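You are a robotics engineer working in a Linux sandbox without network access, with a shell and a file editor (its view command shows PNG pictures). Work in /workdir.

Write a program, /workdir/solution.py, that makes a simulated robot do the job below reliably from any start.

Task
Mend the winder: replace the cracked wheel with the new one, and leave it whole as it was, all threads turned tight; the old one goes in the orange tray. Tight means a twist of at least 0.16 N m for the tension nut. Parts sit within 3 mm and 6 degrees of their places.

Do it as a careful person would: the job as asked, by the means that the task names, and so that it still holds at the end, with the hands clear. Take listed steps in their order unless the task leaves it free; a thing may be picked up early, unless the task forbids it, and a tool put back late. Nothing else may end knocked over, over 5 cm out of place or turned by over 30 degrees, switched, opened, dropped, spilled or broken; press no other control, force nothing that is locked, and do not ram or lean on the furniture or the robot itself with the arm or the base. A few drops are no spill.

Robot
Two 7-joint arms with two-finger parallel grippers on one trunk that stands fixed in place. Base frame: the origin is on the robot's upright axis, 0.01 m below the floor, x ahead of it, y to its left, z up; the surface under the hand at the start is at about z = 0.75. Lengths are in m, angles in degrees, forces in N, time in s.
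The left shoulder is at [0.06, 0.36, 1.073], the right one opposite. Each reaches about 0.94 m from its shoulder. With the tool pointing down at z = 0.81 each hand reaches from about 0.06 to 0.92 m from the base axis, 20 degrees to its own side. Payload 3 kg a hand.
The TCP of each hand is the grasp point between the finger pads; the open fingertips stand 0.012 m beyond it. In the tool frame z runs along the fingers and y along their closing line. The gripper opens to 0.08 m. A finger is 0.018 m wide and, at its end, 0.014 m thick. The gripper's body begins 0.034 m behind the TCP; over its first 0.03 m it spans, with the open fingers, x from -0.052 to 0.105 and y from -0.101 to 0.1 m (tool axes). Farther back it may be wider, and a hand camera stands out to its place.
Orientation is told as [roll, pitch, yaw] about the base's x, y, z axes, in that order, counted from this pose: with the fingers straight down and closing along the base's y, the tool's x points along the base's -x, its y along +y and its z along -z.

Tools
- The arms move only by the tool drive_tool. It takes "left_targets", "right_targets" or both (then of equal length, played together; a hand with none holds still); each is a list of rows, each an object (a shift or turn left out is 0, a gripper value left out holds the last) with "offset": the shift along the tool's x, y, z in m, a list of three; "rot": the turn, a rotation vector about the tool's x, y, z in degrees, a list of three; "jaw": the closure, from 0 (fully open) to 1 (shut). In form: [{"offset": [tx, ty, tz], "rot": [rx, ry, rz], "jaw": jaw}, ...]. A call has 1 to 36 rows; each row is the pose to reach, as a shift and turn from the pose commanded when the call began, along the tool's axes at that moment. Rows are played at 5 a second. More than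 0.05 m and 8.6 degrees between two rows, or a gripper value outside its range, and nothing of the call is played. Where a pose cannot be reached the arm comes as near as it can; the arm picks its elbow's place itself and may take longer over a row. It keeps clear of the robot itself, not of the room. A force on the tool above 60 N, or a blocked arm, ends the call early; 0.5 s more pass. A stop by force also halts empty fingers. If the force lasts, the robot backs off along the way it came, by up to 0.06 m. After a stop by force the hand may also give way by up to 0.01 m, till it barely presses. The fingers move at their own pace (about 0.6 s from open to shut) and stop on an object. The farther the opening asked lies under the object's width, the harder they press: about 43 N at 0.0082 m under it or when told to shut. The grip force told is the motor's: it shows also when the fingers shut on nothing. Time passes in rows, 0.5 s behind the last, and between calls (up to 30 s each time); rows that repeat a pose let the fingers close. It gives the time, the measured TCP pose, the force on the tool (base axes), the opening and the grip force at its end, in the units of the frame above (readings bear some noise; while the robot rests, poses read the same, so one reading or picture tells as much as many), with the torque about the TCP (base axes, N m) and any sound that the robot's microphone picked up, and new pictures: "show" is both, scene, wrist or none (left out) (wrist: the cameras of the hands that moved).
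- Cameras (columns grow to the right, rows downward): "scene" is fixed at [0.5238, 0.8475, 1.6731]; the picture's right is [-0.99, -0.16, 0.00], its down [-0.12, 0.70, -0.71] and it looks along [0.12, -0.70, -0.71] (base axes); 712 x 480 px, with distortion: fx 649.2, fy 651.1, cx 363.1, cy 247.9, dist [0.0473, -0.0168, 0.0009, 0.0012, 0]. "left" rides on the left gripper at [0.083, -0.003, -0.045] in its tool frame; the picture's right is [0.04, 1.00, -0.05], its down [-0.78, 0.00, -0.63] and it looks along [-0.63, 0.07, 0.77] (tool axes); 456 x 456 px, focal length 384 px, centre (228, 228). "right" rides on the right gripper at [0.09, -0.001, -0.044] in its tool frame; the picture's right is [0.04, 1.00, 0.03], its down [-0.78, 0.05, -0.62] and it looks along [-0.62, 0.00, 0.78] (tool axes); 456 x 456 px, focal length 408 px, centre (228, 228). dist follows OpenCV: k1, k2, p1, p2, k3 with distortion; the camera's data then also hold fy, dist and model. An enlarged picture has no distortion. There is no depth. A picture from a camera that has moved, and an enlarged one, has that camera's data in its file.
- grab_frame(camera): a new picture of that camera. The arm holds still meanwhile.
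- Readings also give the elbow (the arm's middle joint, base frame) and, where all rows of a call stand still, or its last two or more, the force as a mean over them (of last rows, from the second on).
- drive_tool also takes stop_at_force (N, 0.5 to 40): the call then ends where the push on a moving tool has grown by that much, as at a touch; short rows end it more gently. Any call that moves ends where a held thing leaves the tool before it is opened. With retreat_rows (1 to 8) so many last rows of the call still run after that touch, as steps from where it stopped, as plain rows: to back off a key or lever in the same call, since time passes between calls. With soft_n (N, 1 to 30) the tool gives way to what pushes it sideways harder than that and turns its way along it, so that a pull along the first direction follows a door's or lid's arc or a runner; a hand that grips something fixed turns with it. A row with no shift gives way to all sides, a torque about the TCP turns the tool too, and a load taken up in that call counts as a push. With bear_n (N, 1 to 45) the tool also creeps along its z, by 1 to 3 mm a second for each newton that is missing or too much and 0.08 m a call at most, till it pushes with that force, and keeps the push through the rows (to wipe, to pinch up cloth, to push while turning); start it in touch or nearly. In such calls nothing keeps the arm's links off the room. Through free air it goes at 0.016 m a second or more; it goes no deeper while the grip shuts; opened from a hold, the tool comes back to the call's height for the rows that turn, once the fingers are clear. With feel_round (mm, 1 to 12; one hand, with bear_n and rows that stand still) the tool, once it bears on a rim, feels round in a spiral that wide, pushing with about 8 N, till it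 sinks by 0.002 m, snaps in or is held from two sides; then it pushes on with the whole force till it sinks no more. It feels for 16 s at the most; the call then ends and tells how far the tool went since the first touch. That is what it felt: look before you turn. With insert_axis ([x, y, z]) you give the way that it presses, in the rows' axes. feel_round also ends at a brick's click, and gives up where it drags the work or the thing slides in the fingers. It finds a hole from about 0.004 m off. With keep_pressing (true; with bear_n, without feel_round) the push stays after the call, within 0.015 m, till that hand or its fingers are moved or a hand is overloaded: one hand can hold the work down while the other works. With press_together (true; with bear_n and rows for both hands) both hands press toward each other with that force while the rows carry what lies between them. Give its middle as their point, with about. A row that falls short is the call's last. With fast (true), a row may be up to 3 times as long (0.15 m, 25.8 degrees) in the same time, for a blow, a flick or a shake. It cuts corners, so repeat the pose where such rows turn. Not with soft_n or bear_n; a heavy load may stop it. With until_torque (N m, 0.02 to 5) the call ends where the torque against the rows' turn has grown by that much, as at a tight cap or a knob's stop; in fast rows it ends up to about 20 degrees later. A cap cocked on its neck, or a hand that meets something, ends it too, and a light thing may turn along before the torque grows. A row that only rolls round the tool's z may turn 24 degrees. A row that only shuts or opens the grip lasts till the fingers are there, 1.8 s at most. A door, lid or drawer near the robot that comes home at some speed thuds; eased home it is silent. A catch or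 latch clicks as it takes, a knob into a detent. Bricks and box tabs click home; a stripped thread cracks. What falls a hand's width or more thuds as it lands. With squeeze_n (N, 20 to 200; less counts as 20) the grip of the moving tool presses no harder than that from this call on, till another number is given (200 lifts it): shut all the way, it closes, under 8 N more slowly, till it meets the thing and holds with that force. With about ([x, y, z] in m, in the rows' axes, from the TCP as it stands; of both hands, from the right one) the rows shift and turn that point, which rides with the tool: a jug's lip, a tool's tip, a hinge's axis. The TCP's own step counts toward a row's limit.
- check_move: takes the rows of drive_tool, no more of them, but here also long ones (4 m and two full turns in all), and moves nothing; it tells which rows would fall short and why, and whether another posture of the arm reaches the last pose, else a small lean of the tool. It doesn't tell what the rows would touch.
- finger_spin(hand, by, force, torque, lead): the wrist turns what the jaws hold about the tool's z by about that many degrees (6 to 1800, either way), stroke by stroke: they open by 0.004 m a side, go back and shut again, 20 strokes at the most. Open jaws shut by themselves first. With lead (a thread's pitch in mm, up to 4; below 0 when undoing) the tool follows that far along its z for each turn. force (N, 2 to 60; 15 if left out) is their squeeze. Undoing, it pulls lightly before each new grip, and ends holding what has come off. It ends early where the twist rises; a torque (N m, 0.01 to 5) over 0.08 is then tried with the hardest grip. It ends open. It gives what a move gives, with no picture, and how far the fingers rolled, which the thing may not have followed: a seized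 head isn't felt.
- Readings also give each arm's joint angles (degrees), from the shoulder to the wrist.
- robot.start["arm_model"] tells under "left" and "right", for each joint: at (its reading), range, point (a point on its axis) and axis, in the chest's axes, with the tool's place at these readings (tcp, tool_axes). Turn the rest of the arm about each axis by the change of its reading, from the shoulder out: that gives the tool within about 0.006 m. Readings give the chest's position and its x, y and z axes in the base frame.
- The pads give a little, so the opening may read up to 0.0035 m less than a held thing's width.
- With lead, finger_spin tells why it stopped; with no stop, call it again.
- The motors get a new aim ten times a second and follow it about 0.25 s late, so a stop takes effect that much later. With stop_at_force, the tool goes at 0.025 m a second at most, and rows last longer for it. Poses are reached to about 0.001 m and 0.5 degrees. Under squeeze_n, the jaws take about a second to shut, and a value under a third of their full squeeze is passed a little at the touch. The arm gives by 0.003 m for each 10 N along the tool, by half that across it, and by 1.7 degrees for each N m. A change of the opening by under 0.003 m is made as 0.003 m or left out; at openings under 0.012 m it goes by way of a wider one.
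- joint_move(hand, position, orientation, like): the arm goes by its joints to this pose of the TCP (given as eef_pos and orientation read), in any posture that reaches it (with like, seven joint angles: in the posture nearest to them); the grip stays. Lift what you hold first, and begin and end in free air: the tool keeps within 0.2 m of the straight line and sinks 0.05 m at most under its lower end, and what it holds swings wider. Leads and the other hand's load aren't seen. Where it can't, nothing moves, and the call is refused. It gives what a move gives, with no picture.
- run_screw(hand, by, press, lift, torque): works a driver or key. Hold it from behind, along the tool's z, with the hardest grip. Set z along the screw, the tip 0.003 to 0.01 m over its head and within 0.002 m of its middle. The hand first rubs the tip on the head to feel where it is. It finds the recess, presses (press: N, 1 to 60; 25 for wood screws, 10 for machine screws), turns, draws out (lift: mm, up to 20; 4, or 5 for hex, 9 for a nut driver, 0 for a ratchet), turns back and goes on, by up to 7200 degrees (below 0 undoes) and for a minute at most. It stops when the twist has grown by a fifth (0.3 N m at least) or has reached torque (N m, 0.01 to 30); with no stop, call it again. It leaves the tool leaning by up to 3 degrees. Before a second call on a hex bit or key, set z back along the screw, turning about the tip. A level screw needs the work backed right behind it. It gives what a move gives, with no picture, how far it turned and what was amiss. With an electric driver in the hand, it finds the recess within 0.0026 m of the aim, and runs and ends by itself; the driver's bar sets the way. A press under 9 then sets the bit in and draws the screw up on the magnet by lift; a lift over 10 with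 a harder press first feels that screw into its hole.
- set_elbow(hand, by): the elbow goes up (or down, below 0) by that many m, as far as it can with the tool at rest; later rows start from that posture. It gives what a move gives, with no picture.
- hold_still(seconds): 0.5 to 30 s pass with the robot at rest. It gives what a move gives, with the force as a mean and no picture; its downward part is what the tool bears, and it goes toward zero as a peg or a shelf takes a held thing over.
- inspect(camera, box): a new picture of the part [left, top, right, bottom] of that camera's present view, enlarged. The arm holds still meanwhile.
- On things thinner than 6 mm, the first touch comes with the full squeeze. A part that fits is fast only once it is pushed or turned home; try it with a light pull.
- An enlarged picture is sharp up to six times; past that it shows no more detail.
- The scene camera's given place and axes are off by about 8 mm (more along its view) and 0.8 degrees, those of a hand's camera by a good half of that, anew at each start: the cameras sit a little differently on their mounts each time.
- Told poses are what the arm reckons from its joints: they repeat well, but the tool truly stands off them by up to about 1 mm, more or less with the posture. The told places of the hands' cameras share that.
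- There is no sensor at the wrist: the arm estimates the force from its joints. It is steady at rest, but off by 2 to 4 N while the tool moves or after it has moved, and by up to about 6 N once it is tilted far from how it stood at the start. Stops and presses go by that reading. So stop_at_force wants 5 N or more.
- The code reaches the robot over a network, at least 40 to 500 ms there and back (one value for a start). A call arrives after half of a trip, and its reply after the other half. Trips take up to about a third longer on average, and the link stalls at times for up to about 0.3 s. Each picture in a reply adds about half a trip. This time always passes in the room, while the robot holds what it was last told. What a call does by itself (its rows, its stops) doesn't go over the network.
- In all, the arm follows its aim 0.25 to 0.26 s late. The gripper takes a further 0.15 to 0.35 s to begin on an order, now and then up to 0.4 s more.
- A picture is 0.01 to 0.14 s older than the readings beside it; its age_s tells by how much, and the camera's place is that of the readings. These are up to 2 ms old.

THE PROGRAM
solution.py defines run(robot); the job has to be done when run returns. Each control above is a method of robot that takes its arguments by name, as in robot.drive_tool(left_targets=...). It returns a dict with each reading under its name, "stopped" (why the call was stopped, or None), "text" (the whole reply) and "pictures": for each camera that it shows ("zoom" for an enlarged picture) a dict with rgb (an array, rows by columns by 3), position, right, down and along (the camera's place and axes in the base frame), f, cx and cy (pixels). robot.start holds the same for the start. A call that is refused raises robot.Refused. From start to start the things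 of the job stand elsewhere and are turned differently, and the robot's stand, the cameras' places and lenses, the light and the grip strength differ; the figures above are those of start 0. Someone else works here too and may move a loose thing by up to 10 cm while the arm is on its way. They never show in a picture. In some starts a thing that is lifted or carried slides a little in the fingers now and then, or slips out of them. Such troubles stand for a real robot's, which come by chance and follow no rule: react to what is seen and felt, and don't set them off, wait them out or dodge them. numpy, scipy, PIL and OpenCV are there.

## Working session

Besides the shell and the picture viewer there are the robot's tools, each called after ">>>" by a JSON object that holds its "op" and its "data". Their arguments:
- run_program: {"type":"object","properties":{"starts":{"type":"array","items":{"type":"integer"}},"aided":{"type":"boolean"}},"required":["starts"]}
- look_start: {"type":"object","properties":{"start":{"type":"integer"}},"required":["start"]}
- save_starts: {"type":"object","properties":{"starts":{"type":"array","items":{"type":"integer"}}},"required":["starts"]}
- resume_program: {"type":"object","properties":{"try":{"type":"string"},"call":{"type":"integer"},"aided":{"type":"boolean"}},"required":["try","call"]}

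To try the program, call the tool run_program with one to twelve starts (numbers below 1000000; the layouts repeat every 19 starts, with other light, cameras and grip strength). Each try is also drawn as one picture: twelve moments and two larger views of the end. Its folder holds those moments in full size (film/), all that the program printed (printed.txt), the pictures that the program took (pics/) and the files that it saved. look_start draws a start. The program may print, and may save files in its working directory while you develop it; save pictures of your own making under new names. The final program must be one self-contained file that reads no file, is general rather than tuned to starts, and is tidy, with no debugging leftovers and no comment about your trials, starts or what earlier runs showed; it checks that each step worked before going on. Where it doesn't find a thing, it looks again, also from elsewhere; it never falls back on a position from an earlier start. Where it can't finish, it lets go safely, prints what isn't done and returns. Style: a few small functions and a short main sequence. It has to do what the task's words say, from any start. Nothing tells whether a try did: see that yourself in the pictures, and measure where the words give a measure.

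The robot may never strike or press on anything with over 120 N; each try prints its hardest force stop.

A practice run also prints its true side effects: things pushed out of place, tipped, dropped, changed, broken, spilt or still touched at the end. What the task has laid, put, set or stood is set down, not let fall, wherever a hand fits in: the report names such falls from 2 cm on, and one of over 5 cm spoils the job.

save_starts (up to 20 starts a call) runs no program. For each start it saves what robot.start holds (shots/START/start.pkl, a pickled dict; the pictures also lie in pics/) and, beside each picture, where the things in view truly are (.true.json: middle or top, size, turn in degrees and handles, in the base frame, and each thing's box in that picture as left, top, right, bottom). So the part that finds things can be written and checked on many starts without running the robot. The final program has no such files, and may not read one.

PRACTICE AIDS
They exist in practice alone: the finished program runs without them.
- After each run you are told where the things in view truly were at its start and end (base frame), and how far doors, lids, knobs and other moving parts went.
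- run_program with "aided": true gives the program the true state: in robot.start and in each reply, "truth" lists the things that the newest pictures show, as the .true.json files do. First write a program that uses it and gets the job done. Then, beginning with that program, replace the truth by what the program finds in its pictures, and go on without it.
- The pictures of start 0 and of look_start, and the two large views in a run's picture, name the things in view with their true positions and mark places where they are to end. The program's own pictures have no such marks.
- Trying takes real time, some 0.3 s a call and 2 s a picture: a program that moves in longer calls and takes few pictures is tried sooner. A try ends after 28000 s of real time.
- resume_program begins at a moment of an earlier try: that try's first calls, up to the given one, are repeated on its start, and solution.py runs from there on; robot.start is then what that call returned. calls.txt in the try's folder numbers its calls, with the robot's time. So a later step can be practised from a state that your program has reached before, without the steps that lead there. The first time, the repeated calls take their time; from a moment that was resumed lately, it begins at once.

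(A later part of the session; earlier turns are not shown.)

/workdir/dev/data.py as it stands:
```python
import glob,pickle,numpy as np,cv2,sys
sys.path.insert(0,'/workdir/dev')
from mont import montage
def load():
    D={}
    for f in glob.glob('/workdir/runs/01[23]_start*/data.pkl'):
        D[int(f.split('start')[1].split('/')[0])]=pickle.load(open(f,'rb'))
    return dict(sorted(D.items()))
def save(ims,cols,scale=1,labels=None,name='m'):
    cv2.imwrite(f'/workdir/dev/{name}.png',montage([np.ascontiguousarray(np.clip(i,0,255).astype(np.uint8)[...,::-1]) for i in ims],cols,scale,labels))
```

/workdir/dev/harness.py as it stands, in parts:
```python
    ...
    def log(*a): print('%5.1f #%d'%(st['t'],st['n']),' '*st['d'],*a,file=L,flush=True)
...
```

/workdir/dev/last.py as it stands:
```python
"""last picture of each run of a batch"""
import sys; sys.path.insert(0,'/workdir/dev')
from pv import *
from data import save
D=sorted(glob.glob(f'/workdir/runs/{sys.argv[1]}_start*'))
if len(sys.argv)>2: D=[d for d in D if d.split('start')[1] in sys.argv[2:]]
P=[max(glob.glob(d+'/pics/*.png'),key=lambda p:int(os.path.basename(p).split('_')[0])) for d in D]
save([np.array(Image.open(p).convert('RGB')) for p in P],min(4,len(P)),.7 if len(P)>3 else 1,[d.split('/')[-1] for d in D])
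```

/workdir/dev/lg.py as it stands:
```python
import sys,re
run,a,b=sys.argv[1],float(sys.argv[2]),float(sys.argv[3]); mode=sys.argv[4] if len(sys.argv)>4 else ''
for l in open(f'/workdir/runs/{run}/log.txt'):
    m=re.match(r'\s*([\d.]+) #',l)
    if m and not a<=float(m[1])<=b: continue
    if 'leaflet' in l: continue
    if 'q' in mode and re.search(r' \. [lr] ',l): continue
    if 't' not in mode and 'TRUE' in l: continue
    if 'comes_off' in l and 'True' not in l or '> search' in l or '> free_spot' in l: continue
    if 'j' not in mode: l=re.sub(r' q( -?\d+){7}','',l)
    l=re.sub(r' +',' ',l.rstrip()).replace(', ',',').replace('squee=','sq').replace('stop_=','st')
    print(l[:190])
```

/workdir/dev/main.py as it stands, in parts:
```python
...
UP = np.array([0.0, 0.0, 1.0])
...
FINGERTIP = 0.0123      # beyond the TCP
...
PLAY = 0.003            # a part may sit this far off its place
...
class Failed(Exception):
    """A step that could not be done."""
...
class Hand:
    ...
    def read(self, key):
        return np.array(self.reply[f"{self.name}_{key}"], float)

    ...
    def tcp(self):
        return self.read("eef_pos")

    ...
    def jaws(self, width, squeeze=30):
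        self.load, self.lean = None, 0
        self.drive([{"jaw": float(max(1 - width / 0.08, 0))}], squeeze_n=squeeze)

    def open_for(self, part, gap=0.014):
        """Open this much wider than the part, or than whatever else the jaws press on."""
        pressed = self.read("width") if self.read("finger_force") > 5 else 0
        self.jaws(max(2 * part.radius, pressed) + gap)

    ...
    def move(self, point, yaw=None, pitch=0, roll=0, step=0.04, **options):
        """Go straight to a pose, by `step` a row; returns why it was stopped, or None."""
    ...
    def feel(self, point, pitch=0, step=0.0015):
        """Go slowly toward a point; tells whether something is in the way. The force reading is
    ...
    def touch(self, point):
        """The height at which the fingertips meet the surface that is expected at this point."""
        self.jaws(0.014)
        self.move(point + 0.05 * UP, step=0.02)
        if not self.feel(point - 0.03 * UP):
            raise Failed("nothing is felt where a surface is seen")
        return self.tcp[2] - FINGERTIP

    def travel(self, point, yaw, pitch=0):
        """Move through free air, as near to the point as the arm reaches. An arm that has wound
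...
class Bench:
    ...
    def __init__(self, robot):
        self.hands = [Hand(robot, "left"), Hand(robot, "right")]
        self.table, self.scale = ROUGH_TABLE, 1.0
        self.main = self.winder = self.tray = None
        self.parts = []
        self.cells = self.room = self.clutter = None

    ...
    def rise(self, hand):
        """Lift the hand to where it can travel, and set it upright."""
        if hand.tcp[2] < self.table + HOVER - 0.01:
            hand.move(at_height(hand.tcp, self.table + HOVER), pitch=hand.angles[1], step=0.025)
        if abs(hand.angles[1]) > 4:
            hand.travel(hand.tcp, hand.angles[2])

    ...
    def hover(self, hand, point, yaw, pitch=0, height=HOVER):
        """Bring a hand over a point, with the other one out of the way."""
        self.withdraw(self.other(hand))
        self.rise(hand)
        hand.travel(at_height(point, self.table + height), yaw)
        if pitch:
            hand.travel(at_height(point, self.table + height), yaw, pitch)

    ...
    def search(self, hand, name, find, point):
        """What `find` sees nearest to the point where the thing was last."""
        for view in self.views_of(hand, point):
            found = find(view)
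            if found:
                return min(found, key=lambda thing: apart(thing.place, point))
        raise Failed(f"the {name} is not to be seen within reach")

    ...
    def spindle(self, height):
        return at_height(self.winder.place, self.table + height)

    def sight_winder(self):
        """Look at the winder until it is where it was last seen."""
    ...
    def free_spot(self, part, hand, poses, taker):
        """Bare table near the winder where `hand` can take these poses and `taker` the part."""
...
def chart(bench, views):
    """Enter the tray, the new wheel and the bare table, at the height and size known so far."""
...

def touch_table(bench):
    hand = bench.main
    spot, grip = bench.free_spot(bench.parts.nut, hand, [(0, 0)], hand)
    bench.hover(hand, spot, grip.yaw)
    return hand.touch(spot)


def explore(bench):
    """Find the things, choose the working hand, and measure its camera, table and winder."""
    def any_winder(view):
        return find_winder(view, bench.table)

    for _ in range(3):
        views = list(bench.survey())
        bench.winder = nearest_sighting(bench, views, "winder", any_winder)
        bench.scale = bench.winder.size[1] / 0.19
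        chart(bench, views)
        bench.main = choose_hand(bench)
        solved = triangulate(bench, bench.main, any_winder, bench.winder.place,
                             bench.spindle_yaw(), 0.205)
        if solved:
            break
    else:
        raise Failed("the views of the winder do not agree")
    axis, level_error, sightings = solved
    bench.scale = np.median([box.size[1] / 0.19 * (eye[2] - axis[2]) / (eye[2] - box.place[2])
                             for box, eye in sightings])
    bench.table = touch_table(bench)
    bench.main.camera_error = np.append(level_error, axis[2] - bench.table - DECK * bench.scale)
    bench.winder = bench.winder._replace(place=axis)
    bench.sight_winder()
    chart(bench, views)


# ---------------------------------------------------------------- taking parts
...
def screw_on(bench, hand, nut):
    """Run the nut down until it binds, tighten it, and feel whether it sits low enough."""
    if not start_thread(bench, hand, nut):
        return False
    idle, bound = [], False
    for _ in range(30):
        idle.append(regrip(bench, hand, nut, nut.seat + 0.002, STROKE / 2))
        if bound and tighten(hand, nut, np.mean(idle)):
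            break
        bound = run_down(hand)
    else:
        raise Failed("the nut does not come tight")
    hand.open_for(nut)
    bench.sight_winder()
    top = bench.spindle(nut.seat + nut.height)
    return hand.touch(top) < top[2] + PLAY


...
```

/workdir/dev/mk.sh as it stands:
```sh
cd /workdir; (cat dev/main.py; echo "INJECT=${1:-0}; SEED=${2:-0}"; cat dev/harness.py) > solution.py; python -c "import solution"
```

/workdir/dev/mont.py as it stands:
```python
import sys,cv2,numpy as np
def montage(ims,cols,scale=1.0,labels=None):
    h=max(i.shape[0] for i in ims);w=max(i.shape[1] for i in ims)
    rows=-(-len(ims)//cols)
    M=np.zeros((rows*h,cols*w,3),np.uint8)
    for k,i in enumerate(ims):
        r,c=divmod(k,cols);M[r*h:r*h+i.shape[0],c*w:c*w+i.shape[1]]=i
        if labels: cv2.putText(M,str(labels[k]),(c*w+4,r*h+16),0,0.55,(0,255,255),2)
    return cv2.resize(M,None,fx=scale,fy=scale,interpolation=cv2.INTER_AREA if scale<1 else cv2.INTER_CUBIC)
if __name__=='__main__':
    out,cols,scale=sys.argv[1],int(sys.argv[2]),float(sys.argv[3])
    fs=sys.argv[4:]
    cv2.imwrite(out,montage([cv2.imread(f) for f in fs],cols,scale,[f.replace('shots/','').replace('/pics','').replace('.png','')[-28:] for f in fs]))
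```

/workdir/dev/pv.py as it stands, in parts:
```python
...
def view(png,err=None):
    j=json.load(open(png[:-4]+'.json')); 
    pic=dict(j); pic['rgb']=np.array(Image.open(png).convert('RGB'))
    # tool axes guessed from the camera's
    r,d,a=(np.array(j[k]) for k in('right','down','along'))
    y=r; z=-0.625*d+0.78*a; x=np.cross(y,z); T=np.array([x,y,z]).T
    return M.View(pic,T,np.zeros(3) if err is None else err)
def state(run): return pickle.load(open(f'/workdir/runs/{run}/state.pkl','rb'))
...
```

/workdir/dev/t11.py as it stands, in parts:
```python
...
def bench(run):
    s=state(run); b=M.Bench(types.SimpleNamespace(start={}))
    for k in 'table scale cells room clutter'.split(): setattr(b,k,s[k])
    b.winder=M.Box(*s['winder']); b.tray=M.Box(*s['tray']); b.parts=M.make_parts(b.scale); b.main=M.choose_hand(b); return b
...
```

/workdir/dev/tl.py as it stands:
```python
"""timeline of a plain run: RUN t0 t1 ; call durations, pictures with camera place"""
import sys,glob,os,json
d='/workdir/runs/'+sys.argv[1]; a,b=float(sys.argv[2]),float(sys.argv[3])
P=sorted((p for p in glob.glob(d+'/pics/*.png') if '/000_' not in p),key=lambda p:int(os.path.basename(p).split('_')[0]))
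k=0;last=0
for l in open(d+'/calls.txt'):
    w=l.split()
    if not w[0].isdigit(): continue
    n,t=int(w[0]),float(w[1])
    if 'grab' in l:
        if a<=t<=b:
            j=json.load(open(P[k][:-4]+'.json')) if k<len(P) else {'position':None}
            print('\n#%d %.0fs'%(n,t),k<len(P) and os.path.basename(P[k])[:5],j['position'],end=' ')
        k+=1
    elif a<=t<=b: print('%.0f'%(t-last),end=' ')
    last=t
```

```bash
cd /workdir && python dev/sm.py 049; for d in runs/049_*; do grep "touch " $d/log.txt | tail -2 | tr -s ' ' | tr '\n' ' '; echo; done; cat > dev/fm.py <<'E'
import sys,glob,re,numpy as np
for d in sorted(glob.glob(f'/workdir/runs/{sys.argv[1]}_start*')):
    try: L=open(d+'/log.txt').read().split('\n')
    except OSError: continue
    F=[(np.linalg.norm(eval(m[1])),i) for i,l in enumerate(L) if (m:=re.search(r' F (\[.*?\])',l))]
    f,i=max(F)
    if f>float(sys.argv[2]): print(d[-12:],'%.0f'%f,re.sub(' +',' ',L[i])[:150])
E
python dev/fm.py '0[34][0-9]' 24; python dev/lg.py 049_start163 555 640 | cut -c1-140
```

```text
049_start162 927.5 #516  END cpu 11 picks 8 dyaw 0.0 tq 0.08 0.08 0.16 0.61 | 
049_start163 881.1 #491  END cpu 10 picks 7 dyaw 1.0 tq 0.11 0.21 0.31 0.45 | 258.7:stay26.5/21.2 
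049_start164 881.3 #416  END cpu 9 picks 4 dyaw 0.0 tq 0.27 0.25 0.17 0.34 | 
049_start165 779.2 #440  END cpu 9 picks 4 dyaw 0.0 tq 0.1 0.23 0.36 0.61 | 237.4:stay16.5/10.9 
902.3 #503 > touch right [ 0.7709 -0.0735 0.8503] 913.6 #507 < touch 0.852 
857.2 #478 > touch right [ 0.7236 -0.0084 0.8367] 868.2 #482 < touch 0.8365 
853.4 #403 > touch right [ 0.6789 -0.2754 0.8494] 866.2 #407 < touch 0.8509 
754.6 #427 > touch right [ 0.7553 -0.0061 0.8517] 765.7 #431 < touch 0.8529 
555.5 #321 . r 14 0.6918 -0.0045 h0.2051 [-0.2,0.2,-5.6] F [2.0,-0.4,2.2] Mz 0.11 w 0.0267 30.8
555.5 #322 < search ([ 0.7225 -0.0087 0.7759] -6.187 [0.0912 0.1925])
558.5 #323 . r 11 0.7227 -0.0092 h0.1453 [-0.3,-0.3,72.4] F [1.1,-1.8,2.7] Mz 0.2 w 0.0267 31.5
563.3 #324 . r 28 st6 0.7225 -0.0084 h0.1158 [0.2,0.0,72.3] F [1.0,-1.1,3.6] Mz 0.19 w 0.0267 30.7 TOUCH
564.7 #325 . r 9 st6 0.7225 -0.0084 h0.1158 [0.2,0.0,72.3] F [1.2,-1.2,3.5] Mz 0.17 w 0.0267 30.7 TOUCH
565.9 #326 . r 3 bear_=15 0.7225 -0.0084 h0.1158 [0.1,-0.1,72.3] F [-4.2,-4.3,15.2] Mz 0.18 w 0.0267 30.8
572.1 #327 . r 27 until=0.28 0.7227 -0.0092 h0.1151 [0.0,0.1,-61.8] F [-3.2,-4.1,12.0] Mz 0.16 w 0.0267 30.3
573.1 #328 . r 2 0.7227 -0.0092 h0.1152 [0.0,0.1,-61.8] F [1.1,-2.2,4.4] Mz 0.17 w 0.0267 30.0
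574.1 #329 . r 2 0.7227 -0.0092 h0.1152 [0.0,0.1,-61.9] F [2.1,-1.5,0.1] Mz 0.17 w 0.0267 31.0
575.1 #330 . r 2 0.7227 -0.0091 h0.1152 [-0.1,-0.3,-61.8] F [2.1,-1.5,-5.7] Mz 0.11 w 0.0267 31.0
575.1 #330 < start_thread True
577.1 #331 . r 1 sq30 0.7227 -0.0091 h0.1153 [-0.1,-0.3,-61.8] F [1.3,-2.1,1.9] Mz 0.09 w 0.0386 0.1
580.1 #332 . r 12 0.7224 -0.0085 h0.1185 [0.2,0.0,-151.9] F [0.9,-0.9,2.3] Mz 0.02 w 0.0386 0.1
581.1 #333 . r 2 0.7231 -0.0085 h0.1064 [0.3,-0.1,-152.2] F [1.0,1.1,0.5] Mz 0.18 w 0.0386 0.0
582.5 #334 . r 1 sq30 0.7231 -0.0085 h0.1064 [0.3,-0.1,-152.2] F [1.1,1.1,0.8] Mz 0.21 w 0.0272 29.9
583.7 #335 . r 3 bear_=15 0.7231 -0.0085 h0.1064 [0.3,0.0,-152.2] F [-1.7,-0.6,14.2] Mz 0.2 w 0.0272 30.3
591.5 #336 . r 36 until=0.28 0.7221 -0.0090 h0.1060 [0.0,0.1,28.0] F [-9.0,-8.1,17.2] Mz 0.02 w 0.0272 30.2
596.2 #337 . r 19 until=0.28 0.7222 -0.0083 h0.1058 [-0.3,0.0,-53.1] F [-1.2,0.1,2.3] Mz 0.23 w 0.0272 30.3 TORQUE
597.4 #338 . r 1 sq30 0.7222 -0.0083 h0.1058 [-0.2,0.0,-53.1] F [-0.2,-0.2,1.5] Mz 0.23 w 0.0382 0.1
600.4 #339 . r 12 0.7229 -0.0083 h0.1058 [0.2,0.0,-152.1] F [1.5,-1.7,1.8] Mz -0.05 w 0.0382 0.2
601.4 #340 . r 2 0.7224 -0.0087 h0.1067 [-0.3,0.1,-152.0] F [1.9,-1.0,2.4] Mz -0.14 w 0.0382 0.0
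602.6 #341 . r 1 sq30 0.7227 -0.0090 h0.1067 [-0.3,0.1,-152.0] F [2.3,-1.8,2.5] Mz -0.15 w 0.0276 30.3
602.6 #341 > tighten right nut 0.0025
603.4 #342 . r 1 sq200 0.7227 -0.0090 h0.1067 [-0.3,0.1,-152.0] F [2.0,-1.6,2.5] Mz -0.14 w 0.0276 30.2
604.5 #343 . r 3 bear_=15 0.7227 -0.0090 h0.1067 [-0.3,0.2,-152.0] F [-3.8,-4.7,14.4] Mz -0.14 w 0.0276 30.5
605.3 #344 . r 1 0.7228 -0.0090 h0.1067 [-0.4,0.1,-153.8] F [-5.6,-4.9,14.5] Mz -0.16 w 0.0276 30.3
606.1 #345 . r 1 0.7227 -0.0090 h0.1067 [-0.4,0.1,-155.1] F [-4.8,-4.4,14.1] Mz -0.17 w 0.0276 31.2
606.9 #346 . r 1 0.7227 -0.0090 h0.1067 [-0.4,0.2,-156.5] F [-4.4,-3.4,13.9] Mz -0.1 w 0.0276 30.7
607.7 #347 . r 1 0.7227 -0.0090 h0.1067 [-0.4,0.0,-158.0] F [-5.8,-4.6,13.2] Mz -0.08 w 0.0276 30.5
608.5 #348 . r 1 0.7227 -0.0090 h0.1067 [-0.4,0.0,-159.5] F [-5.9,-3.3,12.5] Mz -0.05 w 0.0276 30.5
609.3 #349 . r 1 0.7227 -0.0090 h0.1067 [-0.4,0.1,-160.9] F [-4.5,-4.1,11.6] Mz -0.05 w 0.0276 30.4
610.1 #350 . r 1 0.7227 -0.0090 h0.1066 [-0.5,0.0,-162.4] F [-5.5,-3.4,13.9] Mz -0.04 w 0.0276 30.4
610.9 #351 . r 1 0.7227 -0.0090 h0.1066 [-0.4,0.1,-163.9] F [-4.4,-5.1,13.4] Mz -0.07 w 0.0276 30.3
611.7 #352 . r 1 0.7227 -0.0090 h0.1066 [-0.4,-0.1,-165.5] F [-8.9,-8.6,17.1] Mz -0.03 w 0.0276 30.2
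612.5 #353 . r 1 0.7228 -0.0090 h0.1066 [-0.4,0.0,-167.1] F [-4.2,-3.9,14.0] Mz -0.05 w 0.0276 30.3
613.3 #354 . r 1 0.7228 -0.0090 h0.1066 [-0.5,0.0,-168.6] F [-1.3,-3.5,12.9] Mz 0.08 w 0.0276 30.6
614.1 #355 . r 1 0.7228 -0.0090 h0.1066 [-0.5,0.1,-170.2] F [-4.4,-5.3,13.9] Mz 0.02 w 0.0276 29.9
614.9 #356 . r 1 0.7228 -0.0090 h0.1066 [-0.5,0.0,-171.7] F [-5.0,-7.5,15.1] Mz -0.03 w 0.0276 30.0
614.9 #356 < tighten False
616.0 #357 . r 3 bear_=15 0.7228 -0.0090 h0.1066 [-0.5,0.0,-171.7] F [-3.3,-5.9,15.8] Mz 0.01 w 0.0276 30.0
623.9 #358 . r 36 until=0.28 0.7228 -0.0086 h0.1062 [-0.4,-0.1,11.8] F [-2.0,-1.6,15.4] Mz 0.05 w 0.0274 30.1
627.8 #359 . r 15 until=0.28 0.7230 -0.0086 h0.1061 [-0.1,0.0,-62.3] F [0.0,-2.3,15.3] Mz 0.14 w 0.0274 30.6
629.5 #360 . r 1 sq30 0.7229 -0.0086 h0.1062 [-0.2,0.1,-62.2] F [0.7,-0.3,2.5] Mz 0.15 w 0.0386 0.0
632.5 #361 . r 12 0.7218 -0.0081 h0.0984 [-0.3,0.0,-151.6] F [1.1,-0.8,2.8] Mz 0.0 w 0.0386 0.3
633.5 #362 . r 2 0.7228 -0.0086 h0.1070 [0.3,-0.2,-151.9] F [2.3,-2.0,3.1] Mz 0.04 w 0.0386 0.0
634.9 #363 . r 1 sq30 0.7228 -0.0086 h0.1071 [0.3,-0.2,-151.9] F [2.4,-1.9,3.2] Mz 0.04 w 0.0273 30.1
636.1 #364 . r 3 bear_=15 0.7229 -0.0086 h0.1071 [0.2,0.0,-151.9] F [-3.1,-3.4,14.7] Mz 0.04 w 0.0273 29.6
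```

```bash
cd /workdir && cat > dev/dz.py <<'E'
import sys,glob,re,numpy as np,pickle
B=[];D=[]
for d in sorted(glob.glob(f'/workdir/runs/{sys.argv[1]}_start*')):
    try: L=open(d+'/log.txt').read().split('\n'); s=pickle.load(open(d+'/state.pkl','rb'))
    except OSError: continue
    t=[l for l in L if 'TRUE tension nut' in l]
    if t and float(t[0].split()[0])<60: B.append(1e3*(eval(t[0][t[0].rindex('['):])[1]-s['table']-.105*s['scale']))
    C=[(float(m[2]),m[1],l) for l in L if (m:=re.search(r' \. [lr] (\d+ \S*) .*? h(\S+)',l))]
    for i in range(3,len(C)):
        if 'squee=30' in C[i-1][2] and 'until' in C[i-2][2]: D.append((1e3*(C[i][0]-C[i-1][0]),d[-12:],C[i][2].split()[:2]))
print('top bias',np.round(sorted(B),1))
D.sort(); print(len(D)); print(*D[:6],*D[-3:],sep='\n'); print(np.percentile([d[0] for d in D],[5,25,50,75,95]))
E
python dev/dz.py '0[234][0-9]'; python - <<'E'
for r,a,b in (('048_start163',317,530),):
    T=[(int(l.split()[0]),float(l.split()[1])) for l in open(f'/workdir/runs/{r}/calls.txt') if l[0].isdigit()]
    print(' '.join('%.1f'%(T[i][1]-T[i-1][1]) for i in range(a,b)))
E
head -3 runs/048_start163/calls.txt; grep -l "above 60\|60 N" runs/*/log.txt
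```

```text
top bias [-1.2 -0.7 -0.7 -0.6 -0.5 -0.5 -0.5 -0.4 -0.3 -0.2 -0.1 -0.1 -0.1 -0.
 -0.   0.   0.1  0.1  0.2  0.3  0.3  0.3  0.3  0.3  0.3  0.4  0.4  0.4
  0.4  0.5  0.5  0.5  0.6  0.6  0.6  0.7  0.7  0.7  0.9  0.9  1.   1.
  1.   1.   1.   1.3  1.3  1.4  1.5  1.6  1.7  2.3  2.3]
750
(-10.79999999999999, '036_start127', ['643.5', '#317'])
(-10.79999999999999, '036_start127', ['666.3', '#324'])
(-10.700000000000001, '031_start105', ['855.8', '#399'])
(-10.400000000000006, '036_start127', ['749.8', '#360'])
(-10.200000000000001, '036_start127', ['690.7', '#331'])
(-10.000000000000009, '/022_start39', ['846.2', '#404'])
(0.7999999999999952, '036_start125', ['881.6', '#451'])
(0.800000000000009, '/022_start39', ['890.5', '#428'])
(0.999999999999987, '035_start119', ['842.9', '#421'])
[-9.    -7.6   -6.1   -0.6    0.155]
2.9 5.9 1.3 1.2 6.0 1.0 0.9 1.1 1.6 3.0 0.9 1.4 1.2 3.1 1.2 1.4 1.0 1.2 0.8 1.2 0.8 0.8 0.9 0.7 0.8 0.8 0.8 0.8 0.8 0.8 0.8 0.8 0.7 0.8 0.8 0.8 0.8 0.9 0.8 0.8 1.2 9.0 3.2 1.8 3.0 1.0 1.4 1.2 2.5 1.2 1.0 0.9 1.4 0.8 1.2 0.8 0.8 0.8 0.7 0.8 0.8 0.8 0.8 0.8 0.8 0.8 0.9 0.8 1.2 7.8 3.5 1.6 3.0 1.0 1.4 1.2 9.4 4.4 1.6 3.0 1.0 1.4 1.2 1.7 1.0 0.9 1.0 1.2 0.8 1.2 0.8 0.8 0.8 0.7 0.8 0.9 0.8 0.8 0.8 0.8 0.8 0.8 0.8 1.2 9.4 4.2 1.0 2.8 1.0 1.2 0.8 1.2 0.8 0.7 0.8 0.8 0.8 0.8 0.8 0.8 0.9 0.8 0.8 0.7 0.8 1.2 10.1 1.2 2.0 1.0 1.4 0.8 1.2 0.8 0.8 0.8 0.7 1.0 0.8 0.9 0.8 0.8 0.8 0.8 0.8 0.8 1.2 8.2 3.9 1.5 3.0 1.0 1.3 1.2 9.0 4.6 2.0 3.0 1.0 1.4 1.2 2.4 1.0 0.9 1.0 1.4 0.8 1.2 0.8 0.8 0.8 0.8 0.8 0.8 0.8 0.8 0.8 0.8 0.8 0.7 0.8 1.2 8.3 3.6 2.0 3.0 1.0 1.4 1.2 8.6 4.4 1.4 3.0 0.9 1.4 1.2 2.2 1.2 1.0 1.0 1.4 0.8 1.2 0.8 0.8 0.7 0.8 0.8 1.6 1.2 6.0 0.1 0.2
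1 2.7 s drive_tool
2 4.5 s drive_tool
3 4.6 s grab_frame
runs/010_start18/log.txt
runs/010_start9/log.txt
runs/019_start3/log.txt
runs/029_start64/log.txt
```

```bash
cd /workdir && python - <<'E'
s=open('dev/main.py').read()
def rep(a,b):
    global s
    assert s.count(a)==1,a
    s=s.replace(a,b)
rep('''    return hand.touch(spot)
''','''    return hand.touch(spot)


def touch_nut(bench):
    """The height of the nut's top on the spindle."""
    hand, nut = bench.main, bench.parts.nut
    bench.sight_winder()
    top = hand.touch(bench.spindle(nut.seat + nut.height))
    bench.rise(hand)
    hand.open_for(nut, 0.016)
    return top
''')
rep('''    bench.winder = bench.winder._replace(place=axis)
    bench.sight_winder()
    chart(bench, views)
''','''    bench.winder = bench.winder._replace(place=axis)
    bench.sight_winder()
    chart(bench, views)
    bench.nut_top = touch_nut(bench)
''')
rep('self.main = self.winder = self.tray = None','self.main = self.winder = self.tray = self.nut_top = None')
rep('''    bench.sight_winder()
    top = bench.spindle(nut.seat + nut.height)
    return hand.touch(top) < top[2] + PLAY
''','''    return touch_nut(bench) < bench.nut_top + PLAY / 2
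''')
rep('and feel whether it sits low enough.','and feel whether it is as low as it was.')
open('dev/main.py','w').write(s)
E
awk 'length>100' dev/main.py; grep -n "def touch(" -A9 dev/main.py
```

```text
430:    def touch(self, point):
431-        """The height at which the fingertips meet the surface that is expected at this point."""
432-        self.jaws(0.014)
433-        self.move(point + 0.05 * UP, step=0.02)
434-        if not self.feel(point - 0.03 * UP):
435-            raise Failed("nothing is felt where a surface is seen")
436-        return self.tcp[2] - FINGERTIP
437-
438-    def travel(self, point, yaw, pitch=0):
439-        """Move through free air, as near to the point as the arm reaches. An arm that has wound
```

```bash
cd /workdir && python - <<'E'
s=open('dev/main.py').read()
def rep(a,b):
    global s
    assert s.count(a)==1,a
    s=s.replace(a,b)
rep(s[s.index('    def touch(self'):s.index('    def travel(')],'''    def touch(self, point, depth):
        """The height of what the fingertips meet down to `depth` under this point, or None."""
        self.jaws(0.014)
        self.move(point + 0.05 * UP, step=0.02)
        return self.tcp[2] - FINGERTIP if self.feel(point + UP * (FINGERTIP - depth)) else None

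''')
rep(s[s.index('def touch_table('):s.index('def explore(')],'''def touch_table(bench):
    hand = bench.main
    spot, grip = bench.free_spot(bench.parts.nut, hand, [(0, 0)], hand)
    bench.hover(hand, spot, grip.yaw)
    height = hand.touch(spot, 0.04)
    if height is None:
        raise Failed("the table is not felt where it is seen")
    return height


def touch_nut(bench):
    """The height of the nut's top on the spindle."""
    nut = bench.parts.nut
    for _ in range(3):
        bench.sight_winder()
        height = bench.main.touch(bench.spindle(nut.seat + nut.height), 0.008)
        if height is not None:
            return height
    raise Failed("the nut is not felt where it is seen")


''')
open('dev/main.py','w').write(s)
E
awk 'length>100' dev/main.py; sh dev/mk.sh; diff dev/main_048.py dev/main.py | grep -c .
```

```text
66
```

>>> {"op": "run_program", "data": {"starts": [171,172,173,175,176,177,178,179]}}

```text
start 171: the program ran to its end; ended at 876 s after 447 calls; force stops 0; side effects: none; picture: runs/050_start171/film.png
truly, at the start (base frame, m): bobbin winder middle [0.659, -0.044, 0.796], turned -59.0 degrees; new wheel middle [0.712, -0.176, 0.756], turned -62.0 degrees; pressure disc middle [0.659, -0.044, 0.813], turned -59.0 degrees; tension spring middle [0.659, -0.044, 0.825], turned -59.0 degrees; tension nut middle [0.659, -0.044, 0.841], turned -59.0 degrees; cracked wheel middle [0.659, -0.044, 0.803], turned -59.0 degrees; orange tray top [0.67, 0.192, 0.754], turned -114.0 degrees; orange tray middle [0.67, 0.192, 0.762], turned -114.0 degrees; binding nut middle [0.699, 0.396, 0.774], turned -104.0 degrees; binding strip middle [0.81, 0.369, 0.771], turned -104.0 degrees; card rest middle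 [0.77, 0.428, 0.758], turned -104.0 degrees; cream cotton swatch middle [0.722, 0.488, 0.768], turned -104.0 degrees
truly, at the end (base frame, m): bobbin winder middle [0.66, -0.042, 0.796], turned -59.0 degrees; new wheel middle [0.661, -0.042, 0.803], turned -111.0 degrees; pressure disc middle [0.66, -0.043, 0.813], turned -59.0 degrees; tension spring middle [0.66, -0.043, 0.825], turned -60.0 degrees; tension nut middle [0.66, -0.042, 0.841], turned 142.0 degrees; cracked wheel middle [0.674, 0.191, 0.76], turned -122.0 degrees; orange tray top [0.67, 0.192, 0.754], turned -114.0 degrees; cone holder middle [0.64, -0.536, 0.766], turned -71.0 degrees

start 172: the program ran to its end; ended at 1437 s after 647 calls; force stops 0; side effects: none; picture: runs/050_start172/film.png
truly, at the start (base frame, m): bobbin winder middle [0.738, -0.065, 0.792], turned -111.0 degrees; new wheel middle [0.505, 0.0, 0.75], turned -137.0 degrees; pressure disc middle [0.738, -0.065, 0.809], turned -111.0 degrees; tension spring middle [0.738, -0.065, 0.822], turned -111.0 degrees; tension nut middle [0.738, -0.065, 0.838], turned -111.0 degrees; cracked wheel middle [0.738, -0.065, 0.799], turned -111.0 degrees; orange tray top [0.59, 0.22, 0.748], turned -87.0 degrees; orange tray middle [0.59, 0.22, 0.757], turned -87.0 degrees; binding strip middle [0.613, 0.384, 0.765], turned -122.0 degrees; binding nut middle [0.507, 0.451, 0.768], turned -122.0 degrees; card rest middle [0.589, 0.452, 0.752], turned -122.0 degrees; purple lining swatch middle [0.693, 0.439, 0.763], turned -122.0 degrees; cream cotton swatch middle [0.556, 0.526, 0.763], turned -122.0 degrees; cone holder middle [0.744, -0.432, 0.76], turned -113.0 degrees
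truly, at the end (base frame, m): bobbin winder middle [0.742, -0.065, 0.792], turned -111.0 degrees; cracked wheel middle [0.593, 0.223, 0.754], turned -38.0 degrees; orange tray top [0.59, 0.22, 0.748], turned -87.0 degrees; binding nut middle [0.507, 0.451, 0.768], turned -122.0 degrees; cream cotton swatch middle [0.556, 0.526, 0.763], turned -122.0 degrees; card rest middle [0.589, 0.452, 0.752], turned -122.0 degrees; binding strip middle [0.613, 0.384, 0.765], turned -122.0 degrees

start 173: the program ran to its end; ended at 859 s after 471 calls; force stops 0; side effects: none; picture: runs/050_start173/film.png
truly, at the start (base frame, m): bobbin winder middle [0.763, 0.165, 0.801], turned -86.0 degrees; new wheel middle [0.812, -0.033, 0.754], turned -18.0 degrees; pressure disc middle [0.763, 0.165, 0.819], turned -86.0 degrees; tension spring middle [0.763, 0.165, 0.833], turned -86.0 degrees; tension nut middle [0.763, 0.165, 0.851], turned -86.0 degrees; cracked wheel middle [0.763, 0.165, 0.808], turned -86.0 degrees; orange tray top [0.687, 0.377, 0.751], turned -96.0 degrees; orange tray middle [0.687, 0.377, 0.76], turned -96.0 degrees; binding nut middle [0.613, 0.566, 0.771], turned -88.0 degrees; binding strip middle [0.724, 0.57, 0.768], turned -88.0 degrees; card rest middle [0.672, 0.611, 0.756], turned -88.0 degrees; cream cotton swatch middle [0.61, 0.652, 0.765], turned -88.0 degrees
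truly, at the end (base frame, m): bobbin winder middle [0.763, 0.165, 0.801], turned -87.0 degrees; new wheel middle [0.763, 0.165, 0.808], turned 22.0 degrees; pressure disc middle [0.763, 0.165, 0.819], turned -87.0 degrees; tension spring middle [0.762, 0.166, 0.833], turned -87.0 degrees; tension nut middle [0.763, 0.165, 0.851], turned 62.0 degrees; cracked wheel middle [0.691, 0.378, 0.758], turned -84.0 degrees; orange tray top [0.688, 0.377, 0.751], turned -96.0 degrees; binding nut middle [0.613, 0.566, 0.771], turned -88.0 degrees

start 175: the program ran to its end; ended at 923 s after 457 calls; force stops 0; side effects: none; picture: runs/050_start175/film.png
truly, at the start (base frame, m): bobbin winder middle [0.617, 0.012, 0.786], turned -55.0 degrees; new wheel middle [0.65, -0.219, 0.742], turned -125.0 degrees; pressure disc middle [0.617, 0.012, 0.804], turned -55.0 degrees; tension spring middle [0.617, 0.012, 0.817], turned -55.0 degrees; tension nut middle [0.617, 0.012, 0.834], turned -55.0 degrees; cracked wheel middle [0.617, 0.012, 0.793], turned -55.0 degrees; orange tray top [0.57, 0.212, 0.74], turned -86.0 degrees; binding strip middle [0.582, 0.411, 0.756], turned -76.0 degrees; binding nut middle [0.473, 0.384, 0.76], turned -76.0 degrees; orange tray middle [0.57, 0.212, 0.749], turned -86.0 degrees; card rest middle [0.521, 0.445, 0.744], turned -76.0 degrees; cream cotton swatch middle [0.45, 0.477, 0.754], turned -76.0 degrees
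truly, at the end (base frame, m): bobbin winder middle [0.617, 0.012, 0.786], turned -55.0 degrees; new wheel middle [0.617, 0.012, 0.793], turned -105.0 degrees; pressure disc middle [0.617, 0.011, 0.804], turned -55.0 degrees; tension spring middle [0.617, 0.012, 0.817], turned -55.0 degrees; tension nut middle [0.617, 0.012, 0.834], turned 69.0 degrees; cracked wheel middle [0.574, 0.21, 0.746], turned -87.0 degrees; orange tray top [0.57, 0.211, 0.74], turned -86.0 degrees; cream cotton swatch middle [0.45, 0.477, 0.754], turned -76.0 degrees; binding nut middle [0.473, 0.384, 0.76], turned -76.0 degrees; card rest middle [0.521, 0.445, 0.744], turned -76.0 degrees; binding strip middle [0.582, 0.411, 0.756], turned -76.0 degrees

start 176: the program ran to its end; ended at 763 s after 409 calls; force stops 0; side effects: none; picture: runs/050_start176/film.png
truly, at the start (base frame, m): bobbin winder middle [0.421, 0.009, 0.784], turned -80.0 degrees; new wheel middle [0.646, -0.092, 0.74], turned 167.0 degrees; pressure disc middle [0.421, 0.009, 0.803], turned -80.0 degrees; tension spring middle [0.421, 0.009, 0.816], turned -80.0 degrees; tension nut middle [0.421, 0.009, 0.833], turned -80.0 degrees; cracked wheel middle [0.421, 0.009, 0.792], turned -80.0 degrees; orange tray top [0.574, 0.131, 0.737], turned -112.0 degrees; cone holder middle [0.662, -0.369, 0.751], turned -110.0 degrees; cone holder middle [0.785, -0.344, 0.751], turned -19.0 degrees; binding strip middle [0.533, 0.446, 0.753], turned -67.0 degrees; orange tray middle [0.574, 0.131, 0.745], turned -112.0 degrees; leaflet middle [0.842, 0.148, 0.863], turned -70.0 degrees; card rest middle [0.463, 0.464, 0.741], turned -67.0 degrees; purple lining swatch middle [0.532, 0.541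, 0.751], turned -67.0 degrees; cream cotton swatch middle [0.385, 0.479, 0.751], turned -67.0 degrees
truly, at the end (base frame, m): bobbin winder middle [0.427, 0.01, 0.784], turned -78.0 degrees; new wheel middle [0.426, 0.01, 0.792], turned -149.0 degrees; pressure disc middle [0.426, 0.01, 0.803], turned -77.0 degrees; tension spring middle [0.426, 0.009, 0.816], turned -79.0 degrees; tension nut middle [0.427, 0.01, 0.833], turned -64.0 degrees; cracked wheel middle [0.577, 0.131, 0.743], turned -108.0 degrees; orange tray top [0.574, 0.131, 0.737], turned -112.0 degrees; cream cotton swatch middle [0.385, 0.479, 0.751], turned -67.0 degrees; binding nut middle [0.419, 0.398, 0.756], turned -67.0 degrees; card rest middle [0.463, 0.464, 0.741], turned -67.0 degrees; binding strip middle [0.533, 0.446, 0.753], turned -67.0 degrees; purple lining swatch middle [0.532, 0.541, 0.751], turned -67.0 degrees; swatch book back middle [0.45, 0.677, 0.752], turned -64.0 degrees

start 177: the program ran to its end; ended at 1346 s after 608 calls; force stops 0; side effects: none; picture: runs/050_start177/film.png
truly, at the start (base frame, m): bobbin winder middle [0.754, 0.056, 0.796], turned -82.0 degrees; new wheel middle [0.608, 0.122, 0.753], turned 69.0 degrees; pressure disc middle [0.754, 0.056, 0.814], turned -82.0 degrees; tension spring middle [0.754, 0.056, 0.827], turned -82.0 degrees; tension nut middle [0.754, 0.056, 0.844], turned -82.0 degrees; cracked wheel middle [0.754, 0.056, 0.804], turned -82.0 degrees; orange tray top [0.623, 0.251, 0.75], turned -88.0 degrees; binding nut middle [0.526, 0.465, 0.77], turned -104.0 degrees; orange tray middle [0.623, 0.251, 0.76], turned -88.0 degrees; binding strip middle [0.635, 0.438, 0.766], turned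 -104.0 degrees; card rest middle [0.595, 0.492, 0.754], turned -104.0 degrees; cream cotton swatch middle [0.547, 0.548, 0.764], turned -104.0 degrees; cone holder middle [0.834, -0.386, 0.763], turned -99.0 degrees; purple lining swatch middle [0.688, 0.514, 0.764], turned -104.0 degrees
truly, at the end (base frame, m): bobbin winder middle [0.755, 0.055, 0.796], turned -83.0 degrees; new wheel middle [0.755, 0.056, 0.804], turned 95.0 degrees; pressure disc middle [0.755, 0.056, 0.814], turned -84.0 degrees; tension spring middle [0.756, 0.055, 0.827], turned -75.0 degrees; tension nut middle [0.755, 0.055, 0.844], turned -48.0 degrees; cracked wheel middle [0.628, 0.25, 0.757], turned -81.0 degrees; orange tray top [0.623, 0.251, 0.75], turned -88.0 degrees; card rest middle [0.595, 0.492, 0.754], turned -104.0 degrees

start 178: the program ran to its end; ended at 869 s after 391 calls; force stops 0; side effects: none; picture: runs/050_start178/film.png
truly, at the start (base frame, m): bobbin winder middle [0.646, 0.209, 0.792], turned -30.0 degrees; new wheel middle [0.716, 0.065, 0.748], turned -106.0 degrees; pressure disc middle [0.646, 0.209, 0.809], turned -30.0 degrees; tension spring middle [0.646, 0.209, 0.822], turned -30.0 degrees; tension nut middle [0.646, 0.209, 0.839], turned -30.0 degrees; cracked wheel middle [0.646, 0.209, 0.799], turned -30.0 degrees; orange tray top [0.565, 0.382, 0.745], turned -63.0 degrees; binding nut middle [0.437, 0.56, 0.764], turned -99.0 degrees; orange tray middle [0.565, 0.382, 0.754], turned -63.0 degrees; binding strip middle [0.55, 0.543, 0.761], turned -99.0 degrees; card rest middle [0.506, 0.596, 0.749], turned -99.0 degrees; purple lining swatch middle [0.598, 0.629, 0.758], turned -99.0 degrees
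truly, at the end (base frame, m): bobbin winder middle [0.647, 0.21, 0.792], turned -29.0 degrees; new wheel middle [0.648, 0.21, 0.799], turned -129.0 degrees; pressure disc middle [0.647, 0.209, 0.809], turned -28.0 degrees; tension spring middle [0.649, 0.21, 0.822], turned -28.0 degrees; tension nut middle [0.647, 0.21, 0.839], turned 157.0 degrees; cracked wheel middle [0.567, 0.383, 0.752], turned -23.0 degrees; orange tray top [0.565, 0.382, 0.745], turned -63.0 degrees; card rest middle [0.506, 0.596, 0.749], turned -99.0 degrees; orange tray middle [0.565, 0.382, 0.754], turned -63.0 degrees

start 179: the program ran to its end; ended at 812 s after 476 calls; force stops 0; side effects: none; picture: runs/050_start179/film.png
truly, at the start (base frame, m): bobbin winder middle [0.658, -0.181, 0.791], turned -79.0 degrees; new wheel middle [0.829, -0.185, 0.745], turned -161.0 degrees; pressure disc middle [0.658, -0.181, 0.81], turned -79.0 degrees; tension nut middle [0.658, -0.181, 0.841], turned -79.0 degrees; cracked wheel middle [0.658, -0.181, 0.799], turned -79.0 degrees; orange tray top [0.682, 0.057, 0.742], turned -100.0 degrees; orange tray middle [0.682, 0.057, 0.75], turned -100.0 degrees; binding nut middle [0.71, 0.235, 0.763], turned -124.0 degrees; cone holder middle [0.739, -0.607, 0.757], turned -76.0 degrees; binding strip middle [0.808, 0.168, 0.76], turned -124.0 degrees
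truly, at the end (base frame, m): bobbin winder middle [0.656, -0.18, 0.791], turned -81.0 degrees; new wheel middle [0.657, -0.18, 0.799], turned 170.0 degrees; pressure disc middle [0.657, -0.18, 0.81], turned -81.0 degrees; tension spring middle [0.655, -0.18, 0.823], turned -103.0 degrees; tension nut middle [0.656, -0.18, 0.841], turned -96.0 degrees; cracked wheel middle [0.685, 0.06, 0.749], turned -81.0 degrees; orange tray top [0.682, 0.057, 0.742], turned -100.0 degrees
The tension spring slipped and is fetched again.
The new wheel slipped and is fetched again.
```

```bash
cd /workdir && python dev/sm.py 050; for d in runs/050_*; do echo -n "${d: -3} "; grep "< touch \|< side_shift\|< spring_is" $d/log.txt | tail -n +2 | awk '{printf "%s ", $NF}'; echo; done; python dev/last.py 050 172 178 179 177
```

```text
050_start171 875.6 #447  END cpu 11 picks 8 dyaw [] tq -0.25 -0.02 0.21 0.34 | 223.0:stay11.7/8.5 527.4:turn_over 575.4:stay16.8/13.5 
050_start172 1436.6 #647  END cpu 11 picks 5 dyaw [] tq 0.2 0.11 0.21 0.69 | 427.4:spiral 
050_start173 859.0 #471  END cpu 10 picks 5 dyaw [] tq -0.08 0.0 -0.02 0.42 | 
050_start175 922.4 #457  END cpu 11 picks 6 dyaw [] tq 0.31 0.15 0.18 0.22 | 290.1:stay47.6/38.9 
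050_start176 763.4 #409  END cpu 10 picks 4 dyaw [] tq -0.05 0.36 0.36 0.42 | 359.8:spiral 
050_start177 1345.8 #608  END cpu 11 picks 5 dyaw [] tq 0.09 0.1 0.26 0.42 | 
050_start178 868.3 #391  END cpu 10 picks 4 dyaw [] tq -0.05 -0.06 0.08 0.54 | 214.0:stay36.7/4.6 445.5:spiral 591.9:stay36.9/5.7 
050_start179 812.0 #476  END cpu 11 picks 8 dyaw [] tq 0.2 0.35 0.41 0.47 | 217.3:Slipped@set_down 233.8:stand_up 247.1:stay38.2/31.2 371.2:Slipped@pick_up 438.3:spiral The tension spring slipped and is fetched again.
The new wheel slipped and is fetched again.
171 0.847 0.8469 -0.0007 -0.0005 0.0007 -0.0001 True 
172 0.8454 0.8453 0.0034 0.0009 0.0008 0.0016 False 0.8453 0.0011 0.0009 0.0003 0.0013 True 
173 0.8596 0.8592 0.0007 0.0001 0.0002 0.0008 True 
175 0.8414 0.8415 0.0011 0.0013 0.0015 0.0008 True 
176 0.8416 0.8418 -0.0002 0.0006 -0.0003 0.0001 True 
177 0.8517 0.8516 0.0009 -0.001 0.0012 -0.0009 False 0.8518 -0.0011 -0.0014 -0.0006 -0.0012 True 
178 0.8477 0.8481 -0.0003 0.0007 0.0005 -0.0006 True 
179 0.8491 0.8489 0.0007 0.0009 0.0017 0.0006 True 
```

View /workdir/dev/m.png

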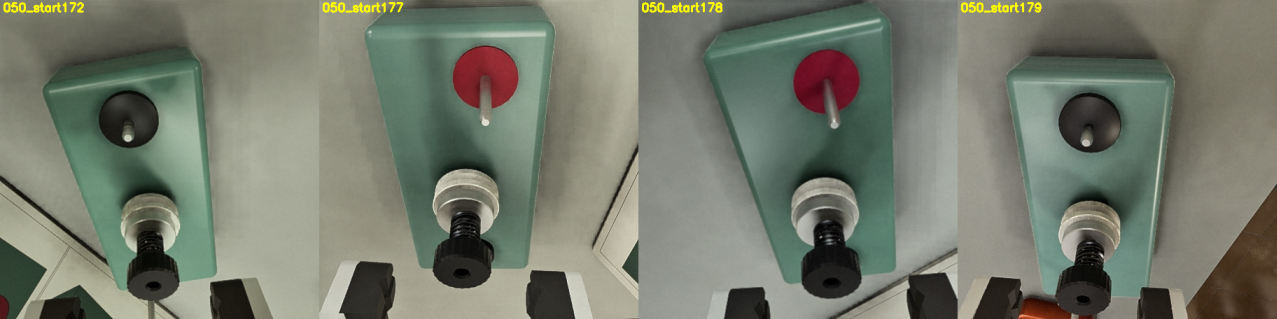

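```bash
cd /workdir && python dev/lg.py 050_start171 205 226 q | cut -c1-130; python dev/lg.py 050_start171 495 610 q | cut -c1-130; for s in 175 178; do python - $s <<'E'
import sys,re
L=open(f'/workdir/runs/050_start{sys.argv[1]}/log.txt').read().split('\n')
i=max(k for k,l in enumerate(L) if '> tighten' in l); j=max(k for k,l in enumerate(L) if '< tighten' in l)
print(sys.argv[1],re.sub(' +',' ',L[i-5])[:130]); print(L[i].split('>')[1],[re.search(r'Mz (\S+)',x)[1] for x in L[i+1:j]])
E
done; python dev/tl.py 050_start171 495 610 | cut -c1-60
```

```text
205.5 #119 < take_off right
205.5 #119 > park right nut
205.5 #119 < free_spot ([ 0.556 -0.11 0.7493] (0.015 26.75 0))
205.5 #119 > set_down right nut [ 0.556 -0.11 0.7493] (0.015 26.75 0)
220.0 #123 > release right nut[ 0.556 -0.11 0.7493] 0
223.0 #127 STAY [ 0.0001 -0.0001 0.0047] 11.7 8.5
223.0 #127 < release None
223.0 #127 < set_down True
223.0 #127 < park True
223.0 #127 < bring None
223.0 #127 > bring spring park
223.0 #127 > take_off spring
507.8 #271 < fit_spring True
507.8 #271 < bring None
507.8 #271 > bring nut[ 0.556 -0.11 0.7493] screw_on
507.8 #271 > pick_up nut[ 0.556 -0.11 0.7493] right
512.2 #275 < search ([ 0.5612 -0.1777 0.7632] 0.01314 0.9406 dark 0.6435)
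512.2 #275 < pick_up None
512.2 #275 > pick_up nut[ 0.5612 -0.1777 0.7493] right
514.9 #278 < search ([ 0.5612 -0.1778 0.7632] 0.01319 0.9275 dark 0.3287)
516.5 #280 > hub_is_up nut[ 0.5612 -0.1778 0.7493] [ 0.5612 -0.1778 0.7632]
516.5 #280 < hub_is_up True
527.4 #285 < pick_up right
527.4 #285 > turn_over right nut[ 0.5612 -0.1778 0.7493]
551.2 #294 > park left nut[ 0.5612 -0.1778 0.7493] right
551.2 #294 < free_spot ([ 0.556 -0.11 0.7493] (0.015 31.54 0))
551.2 #294 > set_down left nut[ 0.5612 -0.1778 0.7493] [ 0.556 -0.11 0.7493] (0.015 31.54 0)
572.6 #301 > release left nut[ 0.556 -0.11 0.7493] 0
575.4 #305 STAY [0.0001 0. 0.0051] 16.8 13.5
575.4 #305 < release None
575.4 #305 < set_down True
575.4 #305 < park True
575.4 #305 < turn_over None
575.4 #305 > pick_up nut[ 0.556 -0.11 0.7493] right
586.4 #310 < search ([ 0.5551 -0.1091 0.7632] 0.01369 0.847 dark 0.9306)
588.0 #312 > hub_is_up nut[ 0.5551 -0.1091 0.7493] [ 0.5551 -0.1091 0.7632]
588.0 #312 < hub_is_up False
598.9 #317 < pick_up right
598.9 #317 > screw_on right nut[ 0.5551 -0.1091 0.7493]
598.9 #317 > start_thread right nut[ 0.5551 -0.1091 0.7493]
600.4 #319 < search ([ 0.6573 -0.0435 0.791 ] 27.8 [0.0835 0.1763])
175 869.2 #424 . l 36 until=0.28 0.6174 0.0125 h0.1064 [-0.1, -0.3, -51.0] F [-1.0, -1.4, 0.2] Mz -0.23 w 0.0262 62.3 q -4 45 40 101 -
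 tighten left nut -0.08591 ['-0.11', '-0.12', '0.11', '0.12', '0.03', '0.0', '-0.22', '-0.01', '0.31', '0.15', '0.18', '0.22']
178 821.5 #366 . l 36 until=0.28 0.6476 0.2091 h0.1059 [-0.1, 0.1, -98.9] F [-0.1, -1.5, 1.1] Mz -0.13 w 0.0265 27.0 q -18 33 33 114 -
 tighten left nut -0.101 ['-0.05', '-0.06', '0.08', '0.54']
3 2 1 3 2 2 1 2 1 
#275 512s 319_r [0.476, -0.1512, 0.9414] 2 1 
#278 515s 322_r [0.4768, -0.2114, 0.9407] 1 
#280 517s 324_r [0.4778, -0.211, 0.9409] 2 
#282 519s 326_r [0.4775, -0.2113, 0.8688] 5 2 2 1 2 3 3 4 5 
#303 574s 349_l [0.4806, -0.1498, 0.8096] 1 
#305 576s 351_l [0.4807, -0.1498, 0.8147] 2 4 3 1 
#310 587s 356_r [0.477, -0.1529, 0.9409] 1 
#312 588s 358_r [0.4757, -0.1517, 0.9407] 2 
#314 590s 360_r [0.4759, -0.1512, 0.8691] 5 2 2 2 
#319 600s 366_r [0.5518, -0.102, 1.0005] 2 7 
```

```bash
cd /workdir && python dev/tl.py 050_start171 219 224 | cut -c1-60; python - <<'E'
import sys; sys.path.insert(0,'/workdir/dev')
from pv import *
from data import save
import cv2
d='/workdir/runs/050_start171/pics/'
P=sorted(glob.glob(d+'*.png'),key=lambda p:int(os.path.basename(p).split('_')[0]))
rel=[p for p in P if json.load(open(p[:-4]+'.json'))['position'][2]<0.82][:2]
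ims=[]
for p,top in ((rel[0],[.556,-.11,.763]),(rel[1],[.556,-.11,.763]),(d+'324_right.png',[.5612,-.1778,.763]),(d+'358_right.png',[.555,-.109,.763]),(P[-1],[.66,-.042,.84])):
    v=view(p); l=(np.array(top)-v.eye)@v.axes.T; px=(v.middle+v.focal*l[:2]/l[2]); r=int(v.focal*.028/l[2])
    ims.append(cv2.resize(cv2.getRectSubPix(np.uint8(v.rgb),(2*r,2*r),tuple(map(float,px))),(250,250),interpolation=cv2.INTER_CUBIC))
save([255*(i/255)**.7 for i in ims],5,1)
E
```

```text
1 2 
#125 222s 154_r [0.4768, -0.1525, 0.8094] 1 
#127 223s 157_r [0.4769, -0.1526, 0.8141] 
```

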